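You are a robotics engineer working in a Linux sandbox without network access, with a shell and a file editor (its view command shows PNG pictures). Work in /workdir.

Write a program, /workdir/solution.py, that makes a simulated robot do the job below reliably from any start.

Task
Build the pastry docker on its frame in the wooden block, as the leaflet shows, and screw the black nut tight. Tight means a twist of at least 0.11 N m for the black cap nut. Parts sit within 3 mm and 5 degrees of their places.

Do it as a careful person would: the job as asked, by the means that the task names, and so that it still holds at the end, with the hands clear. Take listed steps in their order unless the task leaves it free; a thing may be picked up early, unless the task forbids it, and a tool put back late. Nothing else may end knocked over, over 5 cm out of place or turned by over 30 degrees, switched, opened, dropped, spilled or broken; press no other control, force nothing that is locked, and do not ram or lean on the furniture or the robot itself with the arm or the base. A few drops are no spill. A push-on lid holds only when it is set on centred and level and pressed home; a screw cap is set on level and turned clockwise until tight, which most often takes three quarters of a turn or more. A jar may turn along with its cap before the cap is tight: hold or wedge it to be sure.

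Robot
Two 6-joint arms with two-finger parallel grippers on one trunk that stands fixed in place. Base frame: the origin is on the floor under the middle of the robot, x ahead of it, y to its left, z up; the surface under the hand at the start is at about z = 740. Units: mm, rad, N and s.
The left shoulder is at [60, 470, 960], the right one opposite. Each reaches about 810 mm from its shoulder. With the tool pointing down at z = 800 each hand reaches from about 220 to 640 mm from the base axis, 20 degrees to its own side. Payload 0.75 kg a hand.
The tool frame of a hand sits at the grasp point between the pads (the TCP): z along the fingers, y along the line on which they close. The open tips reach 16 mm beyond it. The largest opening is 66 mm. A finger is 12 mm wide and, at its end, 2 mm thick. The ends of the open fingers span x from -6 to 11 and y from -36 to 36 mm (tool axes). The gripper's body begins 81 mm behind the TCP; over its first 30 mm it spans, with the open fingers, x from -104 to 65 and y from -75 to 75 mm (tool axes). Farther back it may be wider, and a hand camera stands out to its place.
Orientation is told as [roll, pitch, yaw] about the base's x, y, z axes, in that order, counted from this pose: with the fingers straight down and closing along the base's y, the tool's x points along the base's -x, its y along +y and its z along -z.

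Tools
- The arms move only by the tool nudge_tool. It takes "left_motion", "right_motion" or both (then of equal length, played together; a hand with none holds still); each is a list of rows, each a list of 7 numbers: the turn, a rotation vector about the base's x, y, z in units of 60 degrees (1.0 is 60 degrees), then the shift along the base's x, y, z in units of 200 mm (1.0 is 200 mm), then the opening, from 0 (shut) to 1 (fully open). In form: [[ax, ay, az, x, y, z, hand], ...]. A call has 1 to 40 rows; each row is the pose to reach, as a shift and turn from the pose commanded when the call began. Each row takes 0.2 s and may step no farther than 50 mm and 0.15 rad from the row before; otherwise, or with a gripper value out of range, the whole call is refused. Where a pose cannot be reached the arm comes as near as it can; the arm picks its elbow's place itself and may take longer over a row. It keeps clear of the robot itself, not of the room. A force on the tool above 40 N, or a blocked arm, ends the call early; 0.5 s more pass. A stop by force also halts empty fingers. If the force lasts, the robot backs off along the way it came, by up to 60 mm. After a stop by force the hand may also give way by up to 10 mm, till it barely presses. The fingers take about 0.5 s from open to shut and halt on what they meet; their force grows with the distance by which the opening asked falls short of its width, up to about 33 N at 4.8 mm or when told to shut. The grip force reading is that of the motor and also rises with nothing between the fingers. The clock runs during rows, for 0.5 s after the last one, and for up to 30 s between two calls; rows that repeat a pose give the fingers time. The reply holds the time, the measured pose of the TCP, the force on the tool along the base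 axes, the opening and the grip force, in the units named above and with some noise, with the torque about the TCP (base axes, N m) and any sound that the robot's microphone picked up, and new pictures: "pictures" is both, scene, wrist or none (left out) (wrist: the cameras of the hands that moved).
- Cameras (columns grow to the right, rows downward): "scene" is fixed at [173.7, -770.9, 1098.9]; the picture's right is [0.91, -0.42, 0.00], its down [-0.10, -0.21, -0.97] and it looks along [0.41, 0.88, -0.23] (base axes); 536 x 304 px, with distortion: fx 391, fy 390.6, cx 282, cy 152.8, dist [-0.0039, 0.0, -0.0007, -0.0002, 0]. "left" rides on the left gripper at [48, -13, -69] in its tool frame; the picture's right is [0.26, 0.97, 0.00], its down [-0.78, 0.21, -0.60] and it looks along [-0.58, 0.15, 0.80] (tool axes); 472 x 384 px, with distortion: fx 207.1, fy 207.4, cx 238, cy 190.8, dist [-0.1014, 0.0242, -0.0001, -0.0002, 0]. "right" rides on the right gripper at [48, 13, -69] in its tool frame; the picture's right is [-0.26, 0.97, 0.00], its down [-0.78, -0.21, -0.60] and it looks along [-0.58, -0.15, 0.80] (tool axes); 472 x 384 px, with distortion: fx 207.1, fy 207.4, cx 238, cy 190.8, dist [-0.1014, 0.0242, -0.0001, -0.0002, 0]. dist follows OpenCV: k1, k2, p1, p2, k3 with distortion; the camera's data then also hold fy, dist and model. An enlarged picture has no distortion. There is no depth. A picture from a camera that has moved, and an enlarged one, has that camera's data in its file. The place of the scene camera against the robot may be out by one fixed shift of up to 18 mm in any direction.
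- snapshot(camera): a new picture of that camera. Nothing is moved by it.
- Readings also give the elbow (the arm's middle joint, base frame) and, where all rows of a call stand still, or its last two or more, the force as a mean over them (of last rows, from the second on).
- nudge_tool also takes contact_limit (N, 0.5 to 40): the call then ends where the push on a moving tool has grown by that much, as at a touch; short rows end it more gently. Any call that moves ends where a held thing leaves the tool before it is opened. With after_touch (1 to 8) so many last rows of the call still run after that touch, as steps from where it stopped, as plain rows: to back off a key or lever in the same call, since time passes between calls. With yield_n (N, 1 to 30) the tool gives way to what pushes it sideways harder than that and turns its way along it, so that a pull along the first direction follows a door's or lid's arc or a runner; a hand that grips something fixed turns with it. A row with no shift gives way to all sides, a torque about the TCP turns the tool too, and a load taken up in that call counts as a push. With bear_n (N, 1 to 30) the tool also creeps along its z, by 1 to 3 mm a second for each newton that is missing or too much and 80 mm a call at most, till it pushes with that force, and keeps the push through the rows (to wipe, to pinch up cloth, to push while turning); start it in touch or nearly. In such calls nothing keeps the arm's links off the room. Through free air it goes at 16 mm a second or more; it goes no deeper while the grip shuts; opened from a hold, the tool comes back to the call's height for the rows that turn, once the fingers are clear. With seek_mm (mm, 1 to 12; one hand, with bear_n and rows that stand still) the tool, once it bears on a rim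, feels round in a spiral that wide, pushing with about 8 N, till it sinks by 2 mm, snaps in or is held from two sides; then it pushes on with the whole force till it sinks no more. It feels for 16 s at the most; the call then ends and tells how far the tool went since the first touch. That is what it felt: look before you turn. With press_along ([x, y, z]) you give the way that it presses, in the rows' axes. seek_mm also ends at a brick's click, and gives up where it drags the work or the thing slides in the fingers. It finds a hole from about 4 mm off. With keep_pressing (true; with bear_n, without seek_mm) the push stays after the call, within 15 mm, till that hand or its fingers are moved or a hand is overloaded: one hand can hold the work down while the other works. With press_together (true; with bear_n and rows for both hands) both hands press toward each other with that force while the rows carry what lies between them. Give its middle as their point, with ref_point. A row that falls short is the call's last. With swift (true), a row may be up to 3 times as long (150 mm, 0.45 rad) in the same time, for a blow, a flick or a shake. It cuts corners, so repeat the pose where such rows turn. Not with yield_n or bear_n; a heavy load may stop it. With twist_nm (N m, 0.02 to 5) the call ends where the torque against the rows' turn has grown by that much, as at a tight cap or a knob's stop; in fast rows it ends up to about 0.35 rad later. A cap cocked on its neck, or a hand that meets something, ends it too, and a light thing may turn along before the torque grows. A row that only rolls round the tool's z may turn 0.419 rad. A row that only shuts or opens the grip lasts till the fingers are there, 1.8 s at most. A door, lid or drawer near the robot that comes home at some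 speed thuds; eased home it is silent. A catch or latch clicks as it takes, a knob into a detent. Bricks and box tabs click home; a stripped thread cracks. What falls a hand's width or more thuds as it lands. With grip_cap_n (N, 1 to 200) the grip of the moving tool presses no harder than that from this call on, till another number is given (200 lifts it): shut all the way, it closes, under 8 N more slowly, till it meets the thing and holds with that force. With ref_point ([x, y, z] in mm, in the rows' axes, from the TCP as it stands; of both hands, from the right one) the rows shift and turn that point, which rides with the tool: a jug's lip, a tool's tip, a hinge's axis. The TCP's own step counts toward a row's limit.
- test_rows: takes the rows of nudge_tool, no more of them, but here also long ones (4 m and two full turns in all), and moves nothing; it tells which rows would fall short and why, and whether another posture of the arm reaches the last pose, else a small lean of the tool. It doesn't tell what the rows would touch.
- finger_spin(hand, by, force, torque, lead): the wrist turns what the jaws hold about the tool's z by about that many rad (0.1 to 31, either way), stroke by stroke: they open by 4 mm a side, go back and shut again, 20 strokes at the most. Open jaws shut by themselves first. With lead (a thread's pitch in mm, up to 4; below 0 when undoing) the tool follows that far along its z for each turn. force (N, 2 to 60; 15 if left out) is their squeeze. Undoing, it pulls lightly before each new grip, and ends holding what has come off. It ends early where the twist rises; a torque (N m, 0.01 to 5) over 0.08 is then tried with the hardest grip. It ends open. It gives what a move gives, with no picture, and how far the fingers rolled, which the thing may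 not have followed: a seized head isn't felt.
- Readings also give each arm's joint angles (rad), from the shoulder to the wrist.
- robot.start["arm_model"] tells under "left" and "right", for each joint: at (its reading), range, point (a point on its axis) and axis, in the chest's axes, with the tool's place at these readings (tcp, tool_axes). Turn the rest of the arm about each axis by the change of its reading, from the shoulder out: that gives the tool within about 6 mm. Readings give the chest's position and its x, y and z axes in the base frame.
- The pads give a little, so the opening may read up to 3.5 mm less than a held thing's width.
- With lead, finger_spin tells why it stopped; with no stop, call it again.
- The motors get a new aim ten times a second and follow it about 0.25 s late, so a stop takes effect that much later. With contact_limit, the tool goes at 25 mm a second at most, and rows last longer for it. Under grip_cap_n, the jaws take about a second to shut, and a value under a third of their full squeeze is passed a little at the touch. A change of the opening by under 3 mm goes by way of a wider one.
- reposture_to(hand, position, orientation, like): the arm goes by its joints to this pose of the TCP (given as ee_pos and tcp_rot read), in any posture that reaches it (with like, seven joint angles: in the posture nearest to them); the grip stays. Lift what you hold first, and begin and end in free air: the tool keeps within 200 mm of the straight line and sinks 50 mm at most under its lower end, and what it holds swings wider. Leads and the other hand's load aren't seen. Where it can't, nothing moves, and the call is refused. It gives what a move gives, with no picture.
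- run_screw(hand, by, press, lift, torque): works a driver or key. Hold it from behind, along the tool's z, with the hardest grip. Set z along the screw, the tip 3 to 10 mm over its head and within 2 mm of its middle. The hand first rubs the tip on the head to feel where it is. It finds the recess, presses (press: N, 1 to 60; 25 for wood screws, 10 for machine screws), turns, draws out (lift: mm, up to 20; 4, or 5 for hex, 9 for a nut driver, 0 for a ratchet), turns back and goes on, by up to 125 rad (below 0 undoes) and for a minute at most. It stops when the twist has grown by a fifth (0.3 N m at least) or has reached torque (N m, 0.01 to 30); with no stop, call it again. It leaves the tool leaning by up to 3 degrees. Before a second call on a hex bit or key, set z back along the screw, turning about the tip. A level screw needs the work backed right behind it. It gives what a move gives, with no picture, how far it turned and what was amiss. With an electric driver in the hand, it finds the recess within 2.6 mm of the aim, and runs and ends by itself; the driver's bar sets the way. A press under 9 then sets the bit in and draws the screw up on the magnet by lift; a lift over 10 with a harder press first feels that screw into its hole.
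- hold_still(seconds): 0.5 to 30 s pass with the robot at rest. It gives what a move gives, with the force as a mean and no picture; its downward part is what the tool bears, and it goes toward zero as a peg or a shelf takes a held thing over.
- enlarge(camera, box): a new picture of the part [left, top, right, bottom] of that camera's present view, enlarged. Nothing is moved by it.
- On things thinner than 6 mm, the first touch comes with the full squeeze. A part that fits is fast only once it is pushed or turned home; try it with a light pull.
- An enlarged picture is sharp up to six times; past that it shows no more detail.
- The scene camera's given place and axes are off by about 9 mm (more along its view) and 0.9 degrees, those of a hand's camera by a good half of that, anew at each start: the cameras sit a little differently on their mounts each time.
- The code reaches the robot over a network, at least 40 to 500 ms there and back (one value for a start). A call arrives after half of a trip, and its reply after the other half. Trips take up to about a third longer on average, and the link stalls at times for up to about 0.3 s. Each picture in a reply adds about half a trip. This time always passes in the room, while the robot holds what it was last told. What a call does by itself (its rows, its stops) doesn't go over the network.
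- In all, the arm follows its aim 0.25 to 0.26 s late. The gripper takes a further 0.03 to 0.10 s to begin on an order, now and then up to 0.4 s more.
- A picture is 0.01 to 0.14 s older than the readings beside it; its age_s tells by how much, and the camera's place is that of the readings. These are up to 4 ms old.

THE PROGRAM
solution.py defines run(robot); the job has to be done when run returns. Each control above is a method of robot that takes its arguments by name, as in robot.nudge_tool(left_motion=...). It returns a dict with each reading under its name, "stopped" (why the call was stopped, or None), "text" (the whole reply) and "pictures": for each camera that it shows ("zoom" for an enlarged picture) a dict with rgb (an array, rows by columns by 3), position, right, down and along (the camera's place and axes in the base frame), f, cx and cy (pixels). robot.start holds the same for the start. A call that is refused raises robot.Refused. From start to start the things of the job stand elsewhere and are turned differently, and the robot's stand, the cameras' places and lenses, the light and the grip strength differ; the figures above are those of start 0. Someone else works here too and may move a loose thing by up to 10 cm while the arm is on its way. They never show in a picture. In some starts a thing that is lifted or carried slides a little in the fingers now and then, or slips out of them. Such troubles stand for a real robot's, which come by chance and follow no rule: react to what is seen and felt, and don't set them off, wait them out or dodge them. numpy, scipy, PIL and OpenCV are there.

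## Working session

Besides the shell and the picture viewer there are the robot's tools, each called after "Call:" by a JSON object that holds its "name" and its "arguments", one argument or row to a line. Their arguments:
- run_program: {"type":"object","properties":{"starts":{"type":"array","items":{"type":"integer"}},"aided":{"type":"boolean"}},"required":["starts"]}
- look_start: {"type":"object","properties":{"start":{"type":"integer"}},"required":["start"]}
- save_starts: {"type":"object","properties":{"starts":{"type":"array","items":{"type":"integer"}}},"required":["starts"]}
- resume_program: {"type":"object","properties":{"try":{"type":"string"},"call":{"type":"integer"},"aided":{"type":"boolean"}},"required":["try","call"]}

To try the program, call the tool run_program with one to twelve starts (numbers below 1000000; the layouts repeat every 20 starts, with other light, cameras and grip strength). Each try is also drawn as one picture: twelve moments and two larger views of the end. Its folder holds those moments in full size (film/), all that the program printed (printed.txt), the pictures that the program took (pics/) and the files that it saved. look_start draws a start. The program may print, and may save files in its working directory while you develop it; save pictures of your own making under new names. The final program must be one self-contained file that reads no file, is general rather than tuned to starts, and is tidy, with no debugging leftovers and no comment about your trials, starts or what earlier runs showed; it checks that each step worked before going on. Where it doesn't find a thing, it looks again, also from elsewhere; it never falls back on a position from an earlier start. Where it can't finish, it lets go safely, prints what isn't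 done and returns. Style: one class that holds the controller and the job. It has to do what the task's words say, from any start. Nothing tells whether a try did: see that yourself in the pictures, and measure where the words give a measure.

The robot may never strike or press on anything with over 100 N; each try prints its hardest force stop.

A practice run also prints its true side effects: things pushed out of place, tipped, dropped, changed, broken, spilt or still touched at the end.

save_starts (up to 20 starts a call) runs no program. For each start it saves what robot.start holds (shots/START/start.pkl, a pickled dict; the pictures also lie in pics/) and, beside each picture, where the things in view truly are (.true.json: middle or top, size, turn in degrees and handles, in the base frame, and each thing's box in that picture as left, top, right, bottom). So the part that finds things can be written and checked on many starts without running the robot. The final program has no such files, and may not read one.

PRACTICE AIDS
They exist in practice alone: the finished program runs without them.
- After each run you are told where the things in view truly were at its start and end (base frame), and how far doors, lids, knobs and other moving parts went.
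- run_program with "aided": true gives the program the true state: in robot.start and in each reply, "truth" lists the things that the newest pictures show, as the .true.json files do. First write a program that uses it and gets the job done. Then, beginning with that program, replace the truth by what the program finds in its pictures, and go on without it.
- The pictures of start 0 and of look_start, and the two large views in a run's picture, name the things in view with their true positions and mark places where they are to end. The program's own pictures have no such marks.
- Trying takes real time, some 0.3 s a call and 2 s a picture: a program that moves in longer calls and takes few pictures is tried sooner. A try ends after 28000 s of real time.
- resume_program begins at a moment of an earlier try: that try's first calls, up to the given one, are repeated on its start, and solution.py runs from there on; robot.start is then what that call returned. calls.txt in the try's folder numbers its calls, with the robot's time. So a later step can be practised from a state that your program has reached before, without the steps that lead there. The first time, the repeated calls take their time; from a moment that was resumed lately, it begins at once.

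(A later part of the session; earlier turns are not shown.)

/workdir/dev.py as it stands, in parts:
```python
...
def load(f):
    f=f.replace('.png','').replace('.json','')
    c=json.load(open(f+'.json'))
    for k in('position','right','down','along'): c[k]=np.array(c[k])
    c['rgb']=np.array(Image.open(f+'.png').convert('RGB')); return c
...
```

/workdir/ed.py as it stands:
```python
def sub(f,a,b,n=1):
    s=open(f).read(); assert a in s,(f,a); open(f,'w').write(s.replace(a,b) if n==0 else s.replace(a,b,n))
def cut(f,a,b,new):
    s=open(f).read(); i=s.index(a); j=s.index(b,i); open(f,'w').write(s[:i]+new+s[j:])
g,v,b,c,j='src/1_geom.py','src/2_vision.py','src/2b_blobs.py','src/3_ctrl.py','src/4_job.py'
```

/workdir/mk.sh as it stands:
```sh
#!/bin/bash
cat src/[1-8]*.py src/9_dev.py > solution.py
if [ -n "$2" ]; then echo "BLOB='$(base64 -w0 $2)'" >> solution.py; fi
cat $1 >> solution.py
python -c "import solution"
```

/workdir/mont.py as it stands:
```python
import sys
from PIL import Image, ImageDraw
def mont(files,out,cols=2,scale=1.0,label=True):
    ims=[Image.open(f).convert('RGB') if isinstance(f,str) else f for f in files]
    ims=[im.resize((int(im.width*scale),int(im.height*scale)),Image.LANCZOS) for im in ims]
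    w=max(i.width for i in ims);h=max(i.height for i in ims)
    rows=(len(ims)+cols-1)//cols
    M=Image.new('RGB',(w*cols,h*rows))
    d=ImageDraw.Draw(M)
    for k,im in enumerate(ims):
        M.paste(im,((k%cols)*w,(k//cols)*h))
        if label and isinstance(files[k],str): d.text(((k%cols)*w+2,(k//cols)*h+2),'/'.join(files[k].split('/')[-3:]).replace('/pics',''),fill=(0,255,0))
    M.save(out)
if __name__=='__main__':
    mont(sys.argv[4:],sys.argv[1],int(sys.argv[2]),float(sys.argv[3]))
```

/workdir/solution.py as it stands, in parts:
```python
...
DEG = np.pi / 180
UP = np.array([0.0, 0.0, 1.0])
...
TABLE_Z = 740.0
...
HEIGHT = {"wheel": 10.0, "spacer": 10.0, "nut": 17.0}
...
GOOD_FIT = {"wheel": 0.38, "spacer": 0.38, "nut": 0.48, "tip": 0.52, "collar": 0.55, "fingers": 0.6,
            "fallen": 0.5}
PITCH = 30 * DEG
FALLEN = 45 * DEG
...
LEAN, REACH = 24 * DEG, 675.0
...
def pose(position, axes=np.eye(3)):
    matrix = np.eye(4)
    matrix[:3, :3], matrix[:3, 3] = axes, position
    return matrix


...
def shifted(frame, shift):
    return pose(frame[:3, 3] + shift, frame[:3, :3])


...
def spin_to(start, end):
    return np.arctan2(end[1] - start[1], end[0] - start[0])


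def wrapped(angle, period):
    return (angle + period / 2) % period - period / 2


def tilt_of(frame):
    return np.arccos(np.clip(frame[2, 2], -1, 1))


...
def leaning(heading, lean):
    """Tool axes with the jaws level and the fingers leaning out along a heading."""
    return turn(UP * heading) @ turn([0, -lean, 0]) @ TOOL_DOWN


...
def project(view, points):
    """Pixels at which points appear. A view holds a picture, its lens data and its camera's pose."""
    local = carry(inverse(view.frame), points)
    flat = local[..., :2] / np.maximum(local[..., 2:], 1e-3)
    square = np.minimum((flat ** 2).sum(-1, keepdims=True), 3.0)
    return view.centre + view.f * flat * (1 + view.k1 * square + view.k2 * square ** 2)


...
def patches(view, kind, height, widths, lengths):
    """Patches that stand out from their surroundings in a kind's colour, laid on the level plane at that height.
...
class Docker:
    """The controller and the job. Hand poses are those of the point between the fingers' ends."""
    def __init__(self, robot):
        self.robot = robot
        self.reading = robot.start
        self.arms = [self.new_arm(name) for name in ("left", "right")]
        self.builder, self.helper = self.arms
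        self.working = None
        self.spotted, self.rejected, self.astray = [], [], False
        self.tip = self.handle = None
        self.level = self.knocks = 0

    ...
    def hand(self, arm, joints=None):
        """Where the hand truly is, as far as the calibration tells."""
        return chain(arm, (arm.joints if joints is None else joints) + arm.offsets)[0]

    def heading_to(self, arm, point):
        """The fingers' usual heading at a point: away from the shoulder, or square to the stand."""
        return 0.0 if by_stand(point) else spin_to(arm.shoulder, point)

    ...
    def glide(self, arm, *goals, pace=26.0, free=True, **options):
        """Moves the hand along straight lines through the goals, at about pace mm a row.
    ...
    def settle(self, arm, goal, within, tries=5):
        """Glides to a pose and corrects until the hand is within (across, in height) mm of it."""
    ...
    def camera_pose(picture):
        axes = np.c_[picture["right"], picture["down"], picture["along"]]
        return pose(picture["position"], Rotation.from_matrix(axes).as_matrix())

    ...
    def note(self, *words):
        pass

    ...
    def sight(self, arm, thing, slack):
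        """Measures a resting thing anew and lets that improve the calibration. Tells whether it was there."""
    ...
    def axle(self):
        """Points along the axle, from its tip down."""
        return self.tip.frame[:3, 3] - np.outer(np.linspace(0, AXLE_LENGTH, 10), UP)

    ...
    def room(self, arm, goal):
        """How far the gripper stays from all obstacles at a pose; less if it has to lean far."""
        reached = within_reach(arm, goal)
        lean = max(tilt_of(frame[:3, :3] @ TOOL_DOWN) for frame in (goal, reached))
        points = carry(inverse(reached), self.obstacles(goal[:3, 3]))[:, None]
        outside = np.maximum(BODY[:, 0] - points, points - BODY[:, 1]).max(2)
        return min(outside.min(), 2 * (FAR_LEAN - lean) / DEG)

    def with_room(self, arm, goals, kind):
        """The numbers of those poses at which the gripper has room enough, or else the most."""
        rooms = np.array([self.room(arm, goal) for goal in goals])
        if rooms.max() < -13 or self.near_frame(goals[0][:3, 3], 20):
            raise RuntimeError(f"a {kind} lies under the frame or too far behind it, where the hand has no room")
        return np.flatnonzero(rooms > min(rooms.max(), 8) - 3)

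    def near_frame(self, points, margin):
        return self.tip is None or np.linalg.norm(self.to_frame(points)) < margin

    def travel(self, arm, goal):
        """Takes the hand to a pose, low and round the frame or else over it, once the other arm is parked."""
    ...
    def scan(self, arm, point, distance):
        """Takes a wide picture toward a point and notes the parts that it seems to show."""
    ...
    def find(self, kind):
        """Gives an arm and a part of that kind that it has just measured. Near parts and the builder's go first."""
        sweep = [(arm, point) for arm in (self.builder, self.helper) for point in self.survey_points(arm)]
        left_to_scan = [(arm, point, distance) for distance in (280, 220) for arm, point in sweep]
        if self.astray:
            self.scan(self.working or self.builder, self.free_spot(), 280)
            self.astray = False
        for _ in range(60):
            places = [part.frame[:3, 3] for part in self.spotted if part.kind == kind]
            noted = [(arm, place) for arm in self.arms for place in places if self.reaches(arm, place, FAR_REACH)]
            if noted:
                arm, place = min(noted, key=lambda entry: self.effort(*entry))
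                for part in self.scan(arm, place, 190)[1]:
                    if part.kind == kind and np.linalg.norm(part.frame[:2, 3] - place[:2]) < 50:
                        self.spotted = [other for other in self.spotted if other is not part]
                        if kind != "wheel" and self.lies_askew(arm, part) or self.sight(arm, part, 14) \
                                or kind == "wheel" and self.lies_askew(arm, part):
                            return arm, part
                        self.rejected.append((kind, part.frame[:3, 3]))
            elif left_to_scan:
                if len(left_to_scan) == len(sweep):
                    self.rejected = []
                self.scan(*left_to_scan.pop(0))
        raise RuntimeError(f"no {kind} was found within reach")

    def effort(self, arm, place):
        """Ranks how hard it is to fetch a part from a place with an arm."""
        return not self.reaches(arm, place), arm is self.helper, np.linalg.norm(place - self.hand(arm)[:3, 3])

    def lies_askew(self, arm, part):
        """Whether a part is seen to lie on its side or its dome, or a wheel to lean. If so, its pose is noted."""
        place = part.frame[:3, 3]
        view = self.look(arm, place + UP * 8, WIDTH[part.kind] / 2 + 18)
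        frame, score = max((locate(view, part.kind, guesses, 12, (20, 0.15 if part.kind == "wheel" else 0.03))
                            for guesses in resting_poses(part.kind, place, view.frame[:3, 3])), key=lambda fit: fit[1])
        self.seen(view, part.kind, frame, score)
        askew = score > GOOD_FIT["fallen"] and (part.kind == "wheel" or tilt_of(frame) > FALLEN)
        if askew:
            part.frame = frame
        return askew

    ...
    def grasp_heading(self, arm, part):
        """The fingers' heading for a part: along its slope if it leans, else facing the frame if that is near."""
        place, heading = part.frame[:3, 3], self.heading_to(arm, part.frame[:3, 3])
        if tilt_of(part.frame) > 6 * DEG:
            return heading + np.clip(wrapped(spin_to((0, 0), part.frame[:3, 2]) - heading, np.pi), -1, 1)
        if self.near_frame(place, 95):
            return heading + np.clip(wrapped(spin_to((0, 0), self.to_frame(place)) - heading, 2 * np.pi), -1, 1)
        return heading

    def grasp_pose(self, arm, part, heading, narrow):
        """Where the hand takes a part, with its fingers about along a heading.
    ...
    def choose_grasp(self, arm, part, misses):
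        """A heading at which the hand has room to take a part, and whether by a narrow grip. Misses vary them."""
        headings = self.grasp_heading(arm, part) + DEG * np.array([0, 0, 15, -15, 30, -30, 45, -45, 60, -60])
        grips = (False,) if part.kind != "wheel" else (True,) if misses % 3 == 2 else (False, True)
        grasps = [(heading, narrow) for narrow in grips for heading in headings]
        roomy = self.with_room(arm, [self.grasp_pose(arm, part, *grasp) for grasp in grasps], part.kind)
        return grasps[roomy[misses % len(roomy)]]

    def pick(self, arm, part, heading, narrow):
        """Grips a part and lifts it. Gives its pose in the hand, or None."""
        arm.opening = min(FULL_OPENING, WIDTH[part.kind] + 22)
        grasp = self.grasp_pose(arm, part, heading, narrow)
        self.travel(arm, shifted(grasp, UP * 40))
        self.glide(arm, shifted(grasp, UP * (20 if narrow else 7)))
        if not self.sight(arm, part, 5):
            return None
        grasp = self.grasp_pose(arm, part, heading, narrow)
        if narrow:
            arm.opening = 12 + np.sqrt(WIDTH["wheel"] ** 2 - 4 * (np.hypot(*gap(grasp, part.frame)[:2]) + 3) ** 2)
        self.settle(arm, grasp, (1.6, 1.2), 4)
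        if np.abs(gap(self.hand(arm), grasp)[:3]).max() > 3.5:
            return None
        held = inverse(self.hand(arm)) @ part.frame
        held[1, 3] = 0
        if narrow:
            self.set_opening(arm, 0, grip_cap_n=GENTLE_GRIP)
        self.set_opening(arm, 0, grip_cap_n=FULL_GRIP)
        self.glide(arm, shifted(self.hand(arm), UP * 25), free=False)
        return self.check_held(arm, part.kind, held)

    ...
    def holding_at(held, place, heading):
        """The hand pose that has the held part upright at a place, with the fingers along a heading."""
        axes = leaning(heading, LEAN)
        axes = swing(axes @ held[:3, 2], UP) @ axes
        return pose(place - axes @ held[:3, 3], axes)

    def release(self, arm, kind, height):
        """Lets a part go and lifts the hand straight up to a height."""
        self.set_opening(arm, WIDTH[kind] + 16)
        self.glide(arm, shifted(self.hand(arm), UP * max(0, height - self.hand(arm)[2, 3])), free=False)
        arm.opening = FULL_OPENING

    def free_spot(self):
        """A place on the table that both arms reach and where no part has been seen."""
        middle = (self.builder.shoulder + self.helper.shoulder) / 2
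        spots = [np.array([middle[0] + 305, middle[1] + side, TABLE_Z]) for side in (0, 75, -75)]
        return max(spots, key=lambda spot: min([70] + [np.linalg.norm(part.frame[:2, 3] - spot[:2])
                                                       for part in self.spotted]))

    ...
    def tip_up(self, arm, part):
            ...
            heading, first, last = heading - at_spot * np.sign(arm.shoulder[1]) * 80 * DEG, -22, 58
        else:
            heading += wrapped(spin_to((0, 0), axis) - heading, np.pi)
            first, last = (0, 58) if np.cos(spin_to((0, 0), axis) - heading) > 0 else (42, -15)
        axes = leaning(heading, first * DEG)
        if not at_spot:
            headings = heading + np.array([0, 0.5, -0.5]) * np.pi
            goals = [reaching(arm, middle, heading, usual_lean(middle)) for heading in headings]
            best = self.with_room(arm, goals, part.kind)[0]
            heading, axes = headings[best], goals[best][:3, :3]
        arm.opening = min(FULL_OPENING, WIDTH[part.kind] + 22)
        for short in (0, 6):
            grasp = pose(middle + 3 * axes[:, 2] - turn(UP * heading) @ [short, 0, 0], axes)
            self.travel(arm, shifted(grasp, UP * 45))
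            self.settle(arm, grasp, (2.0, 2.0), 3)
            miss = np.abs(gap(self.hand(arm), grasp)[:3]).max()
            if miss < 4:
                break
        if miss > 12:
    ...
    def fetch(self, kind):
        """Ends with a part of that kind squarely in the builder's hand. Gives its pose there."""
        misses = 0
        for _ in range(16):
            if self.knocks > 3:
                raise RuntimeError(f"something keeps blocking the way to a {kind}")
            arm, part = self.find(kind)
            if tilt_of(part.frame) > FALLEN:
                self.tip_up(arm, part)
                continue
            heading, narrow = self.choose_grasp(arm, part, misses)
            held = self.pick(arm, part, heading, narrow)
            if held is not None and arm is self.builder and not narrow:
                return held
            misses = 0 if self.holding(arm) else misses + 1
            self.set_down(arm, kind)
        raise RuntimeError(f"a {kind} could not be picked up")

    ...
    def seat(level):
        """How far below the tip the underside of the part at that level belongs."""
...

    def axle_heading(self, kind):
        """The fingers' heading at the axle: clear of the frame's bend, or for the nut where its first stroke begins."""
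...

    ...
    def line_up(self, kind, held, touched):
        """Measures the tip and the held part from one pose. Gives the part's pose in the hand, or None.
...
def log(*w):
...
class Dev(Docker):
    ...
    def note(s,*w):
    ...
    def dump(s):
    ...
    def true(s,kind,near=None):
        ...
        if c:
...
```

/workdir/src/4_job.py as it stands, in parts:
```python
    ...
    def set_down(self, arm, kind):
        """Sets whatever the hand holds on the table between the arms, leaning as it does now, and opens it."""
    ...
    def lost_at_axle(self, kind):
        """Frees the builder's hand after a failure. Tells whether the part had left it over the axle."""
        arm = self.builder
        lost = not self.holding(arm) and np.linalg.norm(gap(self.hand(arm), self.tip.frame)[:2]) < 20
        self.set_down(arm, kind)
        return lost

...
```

```bash
cd /workdir && cat src/2b_blobs.py; awk '/LEVEL 3/{f=1} f' runs/043_start12/log.txt | grep -v -E "calibration|scan \[\]|settle" | cut -c1-130 | head -60
```

```text
def colour_cue(view, kind):
    """How much each pixel has of a kind's colour, thresholds to try on that, and the least contrast of a part."""
    rgb = cv2.GaussianBlur(view.rgb, (0, 0), 0.6)
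    red, green, blue = np.log(np.moveaxis(rgb / np.percentile(rgb[..., 0], 75), -1, 0) + 0.04)
    if kind == "wheel":
        return blue - red + np.minimum(blue + 0.9, 0), np.arange(-0.6, 0, 0.05), 0.1
    if kind == "nut":
        return blue - 2 * red, np.arange(-0.2, 1.1, 0.15), 0.35
    return red - green, np.arange(0.45, 0.95, 0.12), 0.1


def patches(view, kind, height, widths, lengths):
    """Patches that stand out from their surroundings in a kind's colour, laid on the level plane at that height.

    Gives the middle, length and direction of each. Many thresholds are tried, as cameras have colour casts."""
    cue, levels, contrast = colour_cue(view, kind)
    found = []
    for level in levels:
        for contour in cv2.findContours(np.uint8(cue > level), cv2.RETR_LIST, cv2.CHAIN_APPROX_NONE)[0]:
            if not 20 < -cv2.contourArea(contour, True) < 20000:
                continue
            middle, sides, angle = cv2.minAreaRect(np.float32(on_level(view, contour[:, 0], height)[:, :2]))
            if not (widths[0] < min(sides) < widths[1] and lengths[0] < max(sides) < lengths[1]
                    and np.linalg.norm(middle - view.frame[:2, 3]) < 420):
                continue
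            patch = cv2.drawContours(np.zeros(cue.shape, np.uint8), [contour], 0, 1, -1)
            around = cv2.dilate(patch, np.ones((11, 11))) > cv2.dilate(patch, np.ones((5, 5)))
            margin = min(np.median(cue[patch > 0]) - level, level - np.percentile(cue[around], 60))
            if margin > contrast:
                way = turn(UP * (angle + 90 * (sides[1] > sides[0])) * DEG)[:, 0]
                found.append((margin, np.array([*middle, height]), max(sides), way))
    return [entry[1:] for entry in sorted(found, key=lambda entry: -entry[0])]


def spike_rings(view):
    """Places at which twelve spikes stand round a white hub. This finds wheels that touch other white things."""
    steps, span = np.arange(-330, 330, 1.5), np.arange(-27, 28, 1.5)
    table = np.stack(np.broadcast_arrays(view.frame[0, 3] + steps, view.frame[1, 3] + steps[:, None], TABLE_Z + 5), -1)
    cue = np.float32(np.clip(colour_cue(view, "wheel")[0], -0.9, 0))
    from_above = cv2.remap(cue, np.float32(project(view, table)), None, cv2.INTER_LINEAR, borderValue=-0.9)
    radius, angle = np.hypot(span, span[:, None]), np.arctan2(span, span[:, None])
    ring, hub = (mask / mask.sum() for mask in (np.abs(radius - 21) < 4, radius < 14))
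    spiked = np.hypot(*(cv2.filter2D(from_above, -1, ring * wave(12 * angle)) for wave in (np.cos, np.sin)))
    peaks = (spiked > 0.032) & (spiked == maximum_filter(spiked, 25))
    return list(table[peaks & (cv2.filter2D(from_above, -1, hub - ring) > 0.1)])


def spot_parts(view, kind):
    """Rough places of what a wide picture shows in the colour and size of a part, or of two wheels that touch."""
    width, found = WIDTH[kind], []
    single = 1.15 * width + 1.3 * HEIGHT[kind]
    for middle, length, way in patches(view, kind, TABLE_Z + 5 + HEIGHT[kind] / 2, (0.6 * width, single),
                                       (0, 2.2 * width if kind == "wheel" else single)):
        for side in (0,) if length < single else (1, -1):
            found.append(middle + side * way * (length - width) / 2 - UP * HEIGHT[kind] / 2)
    places = []
    for place in found + (spike_rings(view) if kind == "wheel" else []):
        if all(np.linalg.norm(place - other) > 0.6 * width for other in places):
            places.append(place)
    return places
[140 201s] === LEVEL 3
[143 211s] scan [('wheel', [617.0, -256.0]), ('wheel', [505.0, -180.0]), ('spacer', [505.0, -270.0]), ('spacer', [623.0, -163.0])]
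[144 211s] seen spacer [ 501.73 -271.42  748.3 ] axis [0.63 0.02] score 0.7
[144 211s]    TRUE red spacer [509.0, -281.0, 754.0] tilt 0 yaw -88.0
[145 211s] seen spacer [ 501.88 -271.35  748.17] axis [0.39 0.07] score 0.72
[145 211s]    TRUE red spacer [509.0, -281.0, 754.0] tilt 0 yaw -88.0
[148 217s] seen spacer [ 500.57 -265.23  741.72] axis [0.39 0.09] score 0.03
[148 217s]    TRUE red spacer [548.0, -235.0, 754.0] tilt 0 yaw -83.0
[152 224s] scan [('wheel', [504.0, -180.0]), ('wheel', [616.0, -257.0]), ('spacer', [544.0, -222.0]), ('spacer', [622.0, -163.0])]
[154 228s] scan [('wheel', [504.0, -181.0]), ('wheel', [616.0, -258.0]), ('spacer', [543.0, -223.0]), ('spacer', [621.0, -164.0])]
[155 228s] seen spacer [ 539.91 -224.59  748.48] axis [0.64 0.07] score 0.79
[155 228s]    TRUE red spacer [548.0, -235.0, 754.0] tilt 0 yaw -83.0
[156 228s] seen spacer [ 539.99 -224.54  748.4 ] axis [0.27 0.02] score 0.75
[156 228s]    TRUE red spacer [548.0, -235.0, 754.0] tilt 0 yaw -83.0
[159 234s] seen spacer [ 539.77 -224.73  748.79] axis [ 0.19 -0.1 ] score 0.86
[159 234s]    TRUE red spacer [548.0, -235.0, 754.0] tilt 0 yaw -83.0
[163 238s] seen spacer [ 540.79 -225.41  773.41] axis [ 0.56 -0.7 ] score 0.77
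[163 238s]    TRUE red spacer [549.0, -236.0, 778.0] tilt 1 yaw -83.0
[163 238s] held [ 2.73 -0.14  1.8 ] axis [-0.41 -0.   -0.91] width 17.6
[166 245s] DROP spacer  [361.87  -0.56 773.35]
[170 251s] scan [('spacer', [360.0, -28.0])]
[173 262s] scan [('spacer', [382.0, -27.0])]
[174 262s] seen spacer [384.9  -28.07 742.23] axis [ 0.2 -0.3] score 0.82
[174 262s]    TRUE red spacer [374.0, -35.0, 745.0] tilt 0 yaw -56.0
[175 262s] seen spacer [384.9  -28.04 742.26] axis [ 0.14 -0.25] score 0.83
[175 262s]    TRUE red spacer [374.0, -35.0, 745.0] tilt 0 yaw -56.0
[178 268s] seen spacer [384.67 -26.98 742.42] axis [-0.08 -0.05] score 0.84
[178 268s]    TRUE red spacer [374.0, -35.0, 745.0] tilt 0 yaw -56.0
[182 273s] seen spacer [385.11 -25.47 767.32] axis [ 0.2  -0.25] score 0.75
[182 273s]    TRUE red spacer [374.0, -34.0, 769.0] tilt 0 yaw -56.0
[182 273s] held [4.91 0.4  0.75] axis [-0.41  0.   -0.91] width 18.1
[185 279s] DROP spacer  [550.77  76.64 910.63]
[188 282s] seen spacer [543.36  79.59 816.89] axis [-0.03 -0.16] score 0.11
[188 282s]    TRUE red spacer [536.0, 65.0, 799.0] tilt 180 yaw 159.0
[190 284s] seen spacer [547.67  78.7  816.61] axis [-0.16  0.15] score 0.06
[190 284s]    TRUE red spacer [536.0, 65.0, 799.0] tilt 180 yaw 159.0
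[192 287s] seen spacer [546.67  72.03 814.35] axis [-0.11 -0.6 ] score 0.11
[192 287s]    TRUE red spacer [536.0, 65.0, 799.0] tilt 180 yaw 159.0
[199 302s] scan [('wheel', [613.0, -258.0]), ('spacer', [619.0, -166.0])]
[200 302s] seen spacer [ 616.88 -166.16  748.23] axis [0.58 0.25] score 0.79
[200 302s]    TRUE red spacer [625.0, -179.0, 754.0] tilt 0 yaw -88.0
[201 302s] seen spacer [ 616.89 -166.18  748.33] axis [0.29 0.01] score 0.79
[201 302s]    TRUE red spacer [625.0, -179.0, 754.0] tilt 0 yaw -88.0
[204 309s] seen spacer [ 617.27 -166.3   749.06] axis [0.22 0.09] score 0.76
[204 309s]    TRUE red spacer [625.0, -179.0, 754.0] tilt 0 yaw -88.0
[209 315s] seen spacer [ 618.24 -169.88  768.79] axis [0.4  0.14] score 0.7
[209 315s]    TRUE red spacer [626.0, -182.0, 774.0] tilt 0 yaw -88.0
[209 315s] held [ 3.34 -0.09  1.1 ] axis [-0.53 -0.01 -0.85] width 17.8
[211 322s] set down [ 0.68  0.22 -0.  ]
[212 324s] set down [1.8  1.51 0.1 ]
[217 337s] scan [('spacer', [387.0, -1.0])]
[218 337s] seen spacer [388.57  -1.84 742.6 ] axis [ 0.33 -0.46] score 0.83
[218 337s]    TRUE red spacer [378.0, -9.0, 745.0] tilt 0 yaw -117.0
[219 337s] seen spacer [388.53  -1.88 742.76] axis [ 0.28 -0.26] score 0.81
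[219 337s]    TRUE red spacer [378.0, -9.0, 745.0] tilt 0 yaw -117.0
[222 343s] seen spacer [388.22  -1.52 742.82] axis [-0.02  0.01] score 0.8
[222 343s]    TRUE red spacer [378.0, -9.0, 745.0] tilt 0 yaw -117.0
[226 348s] seen spacer [389.62   3.47 762.05] axis [ 0.09 -0.85] score 0.77
[226 348s]    TRUE red spacer [379.0, -5.0, 764.0] tilt 1 yaw -117.0
[226 348s] held [4.81 0.46 0.28] axis [-0.4  -0.01 -0.91] width 17.9
```

```bash
cd /workdir && ls runs/043_start9/pics | sed -n '1,3p;$p'; grep -n -E "^ *(301|303|305|307|309|311|347|349|350) " runs/043_start9/calls.txt | cut -c1-120; ls runs/043_start9/pics | grep -c png
```

```text
000_left.json
000_left.png
000_right.json
436_right.png
301:301 456.1 s snapshot
303:303 459.8 s snapshot
305:305 463.5 s snapshot
307:307 467.2 s snapshot
309:309 470.9 s snapshot
311:311 476.6 s snapshot
347:347 553.9 s snapshot
349:349 557.6 s snapshot
350:350 557.9 s enlarge
159
```

```bash
cd /workdir && ls runs/043_start9/pics | grep png | tail -52 | tr '\n' ' '
```

```text
318_zoom.png 321_zoom.png 326_zoom.png 328_zoom.png 329_zoom.png 330_zoom.png 335_zoom.png 339_zoom.png 341_left.png 344_left.png 346_left.png 348_left.png 350_left.png 352_left.png 355_right.png 359_left.png 361_left.png 363_left.png 365_left.png 368_right.png 370_right.png 373_right.png 375_right.png 377_right.png 379_right.png 381_right.png 383_right.png 385_right.png 388_right.png 391_left.png 393_left.png 394_zoom.png 395_zoom.png 397_left.png 399_left.png 401_left.png 403_left.png 406_left.png 408_left.png 410_left.png 412_left.png 414_left.png 417_right.png 419_right.png 422_right.png 424_right.png 426_right.png 428_right.png 430_right.png 432_right.png 434_right.png 436_right.png 
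```

```bash
cd /workdir && p=runs/043_start9/pics; python mont.py m.png 3 1 $p/344_left.png $p/346_left.png $p/359_left.png $p/391_left.png $p/393_left.png runs/043_start9/fit_350_spacer.jpg
```

```text
(no output)
```

View /workdir/m.png

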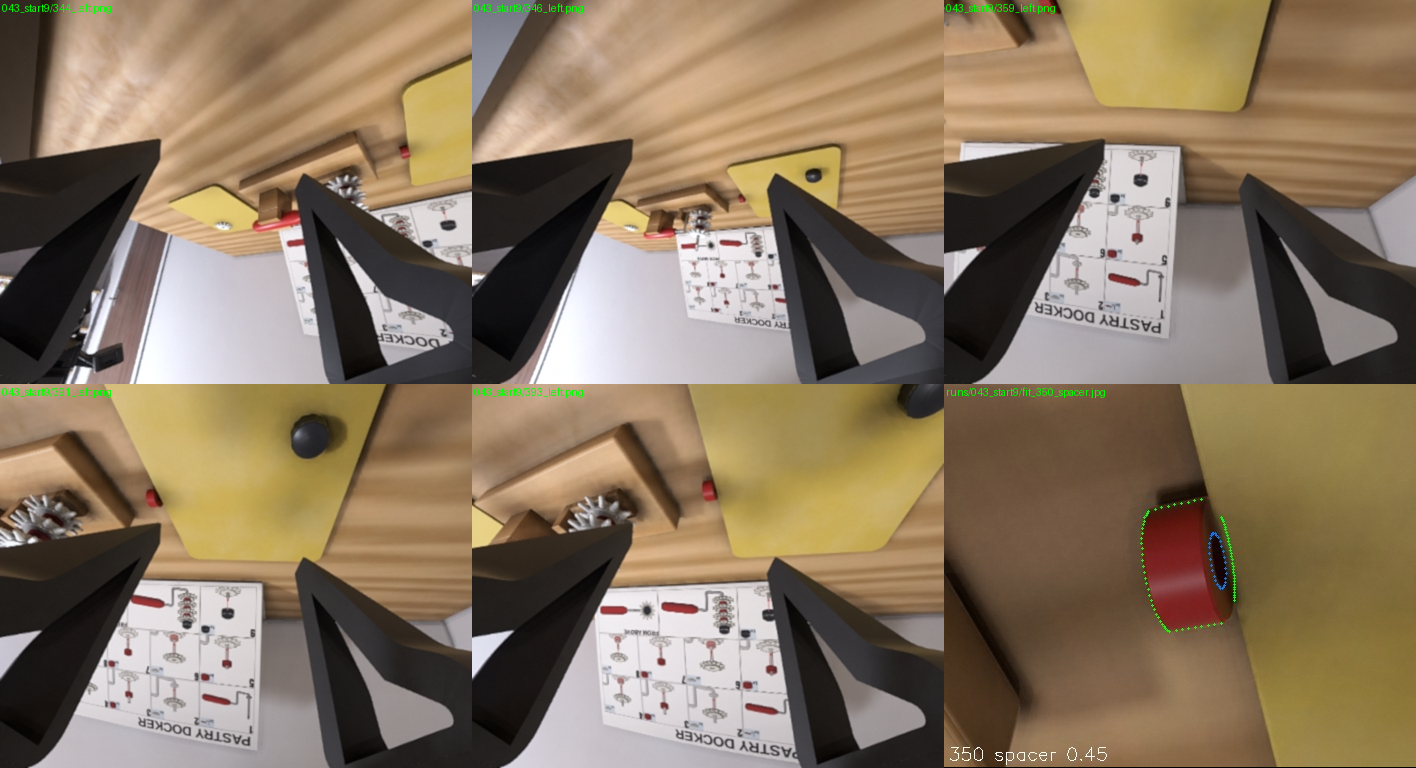

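```bash
cd /workdir && python - <<'E'
import glob,re,numpy as np
res={}
for f in glob.glob('runs/*/log.txt'):
    if int(f[5:8])<20: continue
    L=open(f).read().split('\n')
    for a,b in zip(L,L[1:]):
        m=re.search(r'seen (spacer|nut) \[(.*?)\] axis \[(.*?)\] score (\S+)',a)
        if not m: continue
        p=np.array(m[2].split(),float); ax=np.array(m[3].split(),float)
        if np.hypot(*ax)<40: continue
        t=re.search(r'TRUE.*\[(.*?)\] tilt (\d+)',b)
        if t:
            q=np.array(t[1].split(','),float); near=np.linalg.norm((p-q)[:2])<28
            tag='true_side' if near and 60<int(t[2])<120 else 'near_other%s'%t[2] if near else 'false'
        else: tag='unaided'
        res.setdefault((m[1],tag),[]).append(float(m[4]))
for k,v in sorted(res.items()): print(k,sorted(v))
E
cat > t33.py <<'E'
from solution import *
import json,glob,sys
import solution
for f in sorted(glob.glob('runs/043_start9/pics/*_left.png')):
    n=int(f.split('/')[-1][:3])
    if n<340: continue
    J=json.load(open(f[:-3]+'json')); J=J.get('camera',J) if isinstance(J.get('camera'),dict) else J
    v=SimpleNamespace(rgb=np.float32(Image.open(f).convert('RGB')),frame=Docker.camera_pose(J),f=J['f'],centre=np.array([J['cx'],J['cy']]),k1=J['dist'][0],k2=J['dist'][1])
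    px=project(v,np.array([560,148,749.]))
    out=[]
    for w in (11.4,8,6):
        out.append([(m[:2].round().tolist(),round(l)) for m,l,_ in patches(v,'spacer',750,(w,35),(0,35))][:1])
    print(n,px.round(),round(np.linalg.norm(v.frame[:3,3]-[560,148,749])),out)
E
python t33.py
```

```text
('nut', 'false') [0.2, 0.26, 0.26, 0.3]
('nut', 'near_other42') [0.54]
('nut', 'near_other45') [0.5]
('nut', 'true_side') [0.56, 0.63, 0.64, 0.64, 0.65, 0.66, 0.66, 0.69, 0.69, 0.7, 0.7, 0.7, 0.7, 0.71, 0.71, 0.71, 0.71, 0.72, 0.72, 0.72, 0.72, 0.73, 0.74, 0.74, 0.74, 0.75, 0.76, 0.77, 0.78, 0.79, 0.84]
('spacer', 'true_side') [0.45, 0.46, 0.7, 0.8]
341 [175. 103.] 300 [[([572.0, 132.0], 22)], [([572.0, 132.0], 22)], [([572.0, 132.0], 22)]]
344 [406. 154.] 370 [[], [([553.0, 147.0], 29)], [([553.0, 147.0], 29)]]
346 [270. 194.] 451 [[([577.0, 138.0], 34)], [([577.0, 138.0], 34)], [([577.0, 138.0], 34)]]
348 [ 91. 135.] 439 [[], [], []]
350 [-136. -120.] 363 [[], [], []]
352 [327.  76.] 253 [[([595.0, -105.0], 26)], [([554.0, 142.0], 12)], [([554.0, 142.0], 12)]]
359 [116. -12.] 260 [[], [([571.0, 129.0], 17)], [([571.0, 129.0], 17)]]
361 [244. -15.] 222 [[], [], []]
363 [223. 313.] 403 [[([561.0, 146.0], 28)], [([561.0, 147.0], 24)], [([561.0, 147.0], 24)]]
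365 [ 35. 264.] 455 [[], [], []]
391 [159. 104.] 241 [[([570.0, 132.0], 23)], [([570.0, 132.0], 23)], [([570.0, 132.0], 23)]]
393 [243. 100.] 209 [[([565.0, 140.0], 23)], [([565.0, 140.0], 23)], [([565.0, 140.0], 23)]]
397 [442. 164.] 328 [[([553.0, 148.0], 33)], [([553.0, 148.0], 33)], [([553.0, 148.0], 33)]]
399 [276. 207.] 399 [[], [([577.0, 142.0], 33)], [([577.0, 142.0], 33)]]
401 [ 65. 142.] 390 [[], [], [([591.0, 120.0], 28)]]
403 [-382. -269.] 328 [[], [], []]
406 [336.  64.] 245 [[([558.0, 141.0], 23)], [([558.0, 141.0], 22)], [([558.0, 141.0], 22)]]
408 [ 56. -74.] 210 [[], [], []]
410 [251. -87.] 168 [[], [], []]
412 [222. 350.] 369 [[([561.0, 150.0], 32)], [([561.0, 150.0], 32)], [([561.0, 150.0], 32)]]
414 [ -6. 295.] 425 [[], [], []]
```

```bash
cd /workdir && rm -rf src_043 && cp -r src src_043 && python - <<'E'
from ed import *
sub(g,'''"fallen": 0.5}''','''"fallen wheel": 0.5}''')
sub(j,'''        askew = score > GOOD_FIT["fallen"] and (part.kind == "wheel" or tilt_of(frame) > FALLEN)
''','''        askew = score > GOOD_FIT["fallen wheel"] if part.kind == "wheel" else \\
            score > GOOD_FIT[part.kind] and tilt_of(frame) > FALLEN
''')
sub(b,'''    single = 1.15 * width + 1.3 * HEIGHT[kind]
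    for middle, length, way in patches(view, kind, TABLE_Z + 5 + HEIGHT[kind] / 2, (0.6 * width, single),
                                       (0, 2.2 * width if kind == "wheel" else single)):
''','''    single = 1.15 * width + 1.3 * HEIGHT[kind]
    least, most = (0.6 * width, 2.2 * width) if kind == "wheel" else (0.9 * HEIGHT[kind], single)
    for middle, length, way in patches(view, kind, TABLE_Z + 5 + HEIGHT[kind] / 2, (least, single), (0, most)):
''')
# no room: reject and go on searching
cut(j,'''    def with_room(self, arm, goals, kind):''','''    def near_frame(''','''    def with_room(self, arm, goals, part):
        """The numbers of the poses at which the gripper has enough room, or the most. With none, rejects the part."""
        rooms, place = np.array([self.room(arm, goal) for goal in goals]), part.frame[:3, 3]
        if rooms.max() < -13 or self.near_frame(place, 20) and not self.on_stack(place):
            self.rejected.append((part.kind, place))
            self.cramped += 1
            return []
        return np.flatnonzero(rooms > min(rooms.max(), 8) - 3).tolist()

    def on_stack(self, place):
        """Whether a place is on the parts that are already on the axle."""
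        return np.linalg.norm(self.axle()[:-1] - place, axis=1).min() < 25

''')
sub(j,'''        roomy = self.with_room(arm, [self.grasp_pose(arm, part, *grasp) for grasp in grasps], part.kind)
        return grasps[roomy[misses % len(roomy)]]
''','''        roomy = self.with_room(arm, [self.grasp_pose(arm, part, *grasp) for grasp in grasps], part)
        return grasps[roomy[misses % len(roomy)]] if roomy else (None, None)
''')
sub(j,'''            best = self.with_room(arm, goals, part.kind)[0]
            heading, axes = headings[best], goals[best][:3, :3]
''','''            roomy = self.with_room(arm, goals, part)
            if not roomy:
                return
            heading, axes = headings[roomy[0]], goals[roomy[0]][:3, :3]
''')
sub(j,'''            if self.knocks > 3:
                raise RuntimeError(f"something keeps blocking the way to a {kind}")
''','''            if self.knocks > 3:
                raise RuntimeError(f"something keeps blocking the way to a {kind}")
            if self.cramped > 2:
                raise RuntimeError(f"a {kind} lies under the frame or too far behind it, where the hand has no room")
''')
sub(j,'''        misses = 0
        for _ in range(16):''','''        misses = self.cramped = 0
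        for _ in range(16):''')
sub(j,'''            heading, narrow = self.choose_grasp(arm, part, misses)
''','''            heading, narrow = self.choose_grasp(arm, part, misses)
            if heading is None:
                continue
''')
sub(c,'''self.level = self.knocks = 0''','''self.level = self.knocks = self.cramped = 0''')
# a part on the top wheel
sub(j,'''        if tilt_of(part.frame) > 6 * DEG:
            return heading + np.clip''','''        if self.on_stack(place):
            return heading + np.clip(wrapped(spin_to(place, self.tip.frame[:3, 3]) - heading, np.pi), -1, 1)
        if tilt_of(part.frame) > 6 * DEG:
            return heading + np.clip''')
sub(j,'''        """The fingers' heading for a part: along its slope if it leans, else facing the frame if that is near."""''','''        """The fingers' heading for a part: astride the axle, along its slope if it leans, or facing a near frame."""''')
sub(j,'''        if self.astray:
            self.scan(self.working or self.builder, self.free_spot(), 280)
            self.astray = False
''','''        if self.astray:
            self.astray = False
            part = self.beside_axle(kind)
            if part:
                return self.builder, part
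            self.scan(self.working or self.builder, self.free_spot(), 280)
''')
sub(j,'''    def effort(self, arm, place):''','''    def beside_axle(self, kind):
        """Gives a small part that has fallen from the builder's hand and stands on the top wheel, or None."""
        arm, tip = self.builder, self.tip.frame[:3, 3]
        if kind == "wheel" or not self.near_frame(self.hand(arm)[:3, 3], 60):
            return None
        part = SimpleNamespace(kind=kind, frame=pose(tip - UP * self.seat(self.level)), sightings=[])
        self.travel(arm, pose(tip + UP * 30, leaning(self.axle_heading("wheel"), LEAN)))
        return part if self.sight(arm, part, 22) else None

    def effort(self, arm, place):''')
sub(j,'''        self.glide(arm, shifted(self.hand(arm), UP * 25), free=False)
        return self.check_held''','''        lift = 25 + self.seat(self.level) * self.on_stack(part.frame[:3, 3])
        self.glide(arm, shifted(self.hand(arm), UP * lift), free=False)
        return self.check_held''')
E
cat > x17.py <<'E'
class Beside(Dev):
    done=None
    def thread(s,kind,held):
        s.done=s.done or {}; arm=s.builder
        if kind=='wheel' or s.done.get(s.level,0)>=2: return super().thread(kind,held)
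        held=s.line_up(kind,held,False)
        if held is None: return False
        s.done[s.level]=s.done.get(s.level,0)+1
        h=s.heading_to(arm,s.tip.frame[:3,3])+s.rng.uniform(-.6,.6)
        a=h+s.rng.choice([0,np.pi])+s.rng.uniform(-.35,.35); off=15.5*np.array([np.cos(a),np.sin(a),0]); tip=s.tip.frame[:3,3]
        s.settle(arm,s.holding_at(held,tip+off+UP*8,h),(1,2),3)
        s.glide(arm,s.holding_at(held,tip+off-UP*(s.seat(s.level)+1),h),pace=10,free=False)
        s.release(arm,kind,tip[2]+30); s.astray=True; s.note('DROP',s.level,float(a/DEG))
        return False
    def pick(s,arm,part,heading,narrow):
        on=s.on_stack(part.frame[:3,3])
        if on: s.note('STACKPICK',part.frame[:3,3]-s.tip.frame[:3,3],float(heading/DEG),'room',float(s.room(arm,s.grasp_pose(arm,part,heading,narrow))))
        r=super().pick(arm,part,heading,narrow)
        if on: s.note('STACKRESULT',r is not None,s.reading[arm.name+'_grip_width']); s.true('block')
        return r
    def fit_nut(s): pass
def run(robot):
    d=Beside(robot); d.rng=np.random.default_rng(int(abs(robot.start['left_ee_pos'][0])*10)+int(robot.start['pictures']['left']['rgb'].sum())%1000)
    try: d.run()
    finally: d.dump()
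E
./mk.sh x17.py && cat > t34.py <<'E'
from solution import *
class R: start=pickle.load(open('shots/4/start.pkl','rb'))
d=Docker(R); d.tip=SimpleNamespace(frame=pose([536,64.5,865.5])); d.handle=np.array([536,-50.,818]); arm=d.arms[0]
for d.level,kind in ((1,'spacer'),(3,'spacer'),(5,'spacer'),(7,'nut')):
    row=''
    for a in range(-180,180,30):
        part=SimpleNamespace(kind=kind,frame=pose(d.tip.frame[:3,3]+[-16*np.cos(a*DEG),-16*np.sin(a*DEG),-d.seat(d.level)]))
        h,n=d.choose_grasp(arm,part,0)
        if h is None: row+='  %d:-'%a; continue
        q=d.grasp_pose(arm,part,h,n); row+='  %d:%d/%d/%d'%(a,d.room(arm,q),round(h/DEG),np.degrees(np.arcsin(-q[2,0])))
    print(d.level,row)
E
python t34.py
```

```text
1   -180:-4/0/24  -150:-4/18/29  -120:2/-96/24  -90:3/-90/24  -60:3/-60/24  -30:3/-30/24  0:3/0/24  30:2/0/24  60:-5/-99/27  90:-4/-90/25  120:-6/-60/24  150:-7/-30/24
3   -180:-4/0/24  -150:-5/18/30  -120:4/-96/25  -90:4/-90/24  -60:4/-60/24  -30:4/-30/24  0:4/0/24  30:3/0/24  60:-5/-99/28  90:-5/-90/26  120:-4/-60/24  150:-4/-30/24
5   -180:-3/0/24  -150:-6/18/31  -120:4/-96/26  -90:5/-90/24  -60:5/-60/24  -30:5/-30/24  0:5/0/24  30:5/15/25  60:-7/-99/30  90:-5/-90/27  120:-3/-60/24  150:-3/-30/24
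7   -180:3/0/24  -150:1/18/33  -120:11/-96/28  -90:11/-90/24  -60:11/-60/24  -30:11/-30/24  0:11/0/24  30:11/15/26  60:0/-99/31  90:2/-90/28  120:3/-60/24  150:3/-30/24
```

```bash
cd /workdir && python - <<'E'
from ed import *
sub(j,'''self.tip.frame)[:2]) < 20
        self.set_down(arm, kind)''','''self.tip.frame)[:2]) < 40
        self.set_down(arm, kind)''')
E
./mk.sh x17.py
```

```text
(no output)
```

Call:
{"name": "run_program", "arguments": {
  "starts": [11,14,17],
  "aided": true
}}

```text
start 11: the program ran to its end; ended at 246 s after 159 calls; force stops 0; side effects: none; picture: runs/044_start11/film.png
truly, at the start (base frame, mm): spiked wheel middle [508.0, 210.0, 754.0], turned -90.0 degrees; red spacer middle [638.0, -201.0, 754.0], turned -96.0 degrees; spiked wheel middle [522.0, -200.0, 754.0], turned -84.0 degrees; red spacer middle [621.0, 205.0, 754.0], turned -90.0 degrees; spiked wheel middle [616.0, 292.0, 754.0], turned -70.0 degrees; red spacer middle [508.0, -287.0, 754.0], turned -96.0 degrees; spiked wheel middle [619.0, -290.0, 754.0], turned -89.0 degrees; black cap nut middle [511.0, 298.0, 757.0], turned -90.0 degrees; docker frame middle [536.0, -13.0, 817.0], turned -90.0 degrees; wooden assembly block middle [536.0, 0.0, 783.0], turned -90.0 degrees; yellow cutting board middle [573.0, -245.0, 744.0], turned -96.0 degrees
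truly, at the end (base frame, mm): spiked wheel middle [539.0, 63.0, 789.0], turned -116.0 degrees; red spacer middle [638.0, -201.0, 754.0], turned -96.0 degrees; spiked wheel middle [522.0, -200.0, 754.0], turned -84.0 degrees; red spacer middle [539.0, 63.0, 799.0], turned -170.0 degrees; spiked wheel middle [616.0, 292.0, 754.0], turned -70.0 degrees; red spacer middle [508.0, -287.0, 754.0], turned -96.0 degrees; spiked wheel middle [619.0, -290.0, 754.0], turned -89.0 degrees; yellow cutting board middle [566.0, 250.0, 744.0], turned -90.0 degrees; yellow cutting board middle [573.0, -245.0, 744.0], turned -96.0 degrees; docker frame middle [538.0, -15.0, 817.0], turned -91.0 degrees; wooden assembly block middle [538.0, -1.0, 783.0], turned -91.0 degrees
Not done: a spacer went on the axle but is not seen at its place. Still to fit: spacer, wheel, spacer, wheel, spacer, wheel, nut.

start 14: the program ran to its end; ended at 780 s after 453 calls; force stops 0; side effects: none; picture: runs/044_start14/film.png
truly, at the start (base frame, mm): spiked wheel middle [508.0, 210.0, 754.0], turned -90.0 degrees; red spacer middle [626.0, -200.0, 754.0], turned -90.0 degrees; spiked wheel middle [511.0, -210.0, 754.0], turned -78.0 degrees; red spacer middle [621.0, 205.0, 754.0], turned -90.0 degrees; spiked wheel middle [616.0, 292.0, 754.0], turned -70.0 degrees; red spacer middle [506.0, -298.0, 754.0], turned -90.0 degrees; spiked wheel middle [616.0, -290.0, 754.0], turned -83.0 degrees; black cap nut middle [511.0, 298.0, 757.0], turned -90.0 degrees; docker frame middle [536.0, -13.0, 817.0], turned -90.0 degrees; yellow cutting board middle [566.0, 250.0, 744.0], turned -90.0 degrees; yellow cutting board middle [566.0, -250.0, 744.0], turned -90.0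 degrees; wooden assembly block middle [536.0, 0.0, 783.0], turned -90.0 degrees
truly, at the end (base frame, mm): spiked wheel middle [531.0, 68.0, 789.0], turned -116.0 degrees; red spacer middle [529.0, 38.0, 828.0], turned -53.0 degrees; spiked wheel middle [529.0, 68.0, 829.0], turned -57.0 degrees; spiked wheel middle [530.0, 67.0, 809.0], turned -111.0 degrees; spiked wheel middle [616.0, -290.0, 754.0], turned -83.0 degrees; black cap nut middle [511.0, 298.0, 757.0], turned -90.0 degrees; yellow cutting board middle [566.0, -250.0, 744.0], turned -90.0 degrees; yellow cutting board middle [566.0, 250.0, 744.0], turned -90.0 degrees; docker frame middle [533.0, -11.0, 817.0], turned -88.0 degrees; wooden assembly block middle [534.0, 2.0, 783.0], turned -88.0 degrees
Not done: no spacer was found within reach. Still to fit: spacer, wheel, nut.

start 17: the program ran to its end; ended at 639 s after 339 calls; force stops 0; side effects: none; picture: runs/044_start17/film.png
truly, at the start (base frame, mm): spiked wheel middle [508.0, 210.0, 754.0], turned -90.0 degrees; red spacer middle [629.0, -202.0, 754.0], turned -88.0 degrees; spiked wheel middle [515.0, -216.0, 754.0], turned -76.0 degrees; red spacer middle [621.0, 205.0, 754.0], turned -90.0 degrees; spiked wheel middle [616.0, 292.0, 754.0], turned -70.0 degrees; red spacer middle [513.0, -304.0, 754.0], turned -88.0 degrees; spiked wheel middle [622.0, -293.0, 754.0], turned -81.0 degrees; black cap nut middle [511.0, 298.0, 757.0], turned -90.0 degrees; docker frame middle [536.0, -13.0, 817.0], turned -90.0 degrees; yellow cutting board middle [566.0, 250.0, 744.0], turned -90.0 degrees; yellow cutting board middle [571.0, -254.0, 744.0], turned -88.0 degrees; wooden assembly block middle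 [536.0, 0.0, 783.0], turned -90.0 degrees
truly, at the end (base frame, mm): spiked wheel middle [527.0, 66.0, 789.0], turned -118.0 degrees; red spacer middle [527.0, 66.0, 799.0], turned -51.0 degrees; spiked wheel middle [513.0, -214.0, 754.0], turned -75.0 degrees; red spacer middle [641.0, 25.0, 745.0], turned 121.0 degrees; spiked wheel middle [527.0, 66.0, 809.0], turned -92.0 degrees; red spacer middle [569.0, 57.0, 773.0], turned -142.0 degrees; spiked wheel middle [621.0, -287.0, 754.0], turned -80.0 degrees; black cap nut middle [511.0, 298.0, 757.0], turned -90.0 degrees; yellow cutting board middle [566.0, 250.0, 744.0], turned -90.0 degrees; yellow cutting board middle [570.0, -251.0, 744.0], turned -87.0 degrees; docker frame middle [532.0, -12.0, 817.0], turned -86.0 degrees; wooden assembly block middle [531.0, 1.0, 783.0], turned -87.0 degrees
Not done: a spacer lies under the frame or too far behind it, where the hand has no room. Still to fit: spacer, wheel, spacer, wheel, nut.
```

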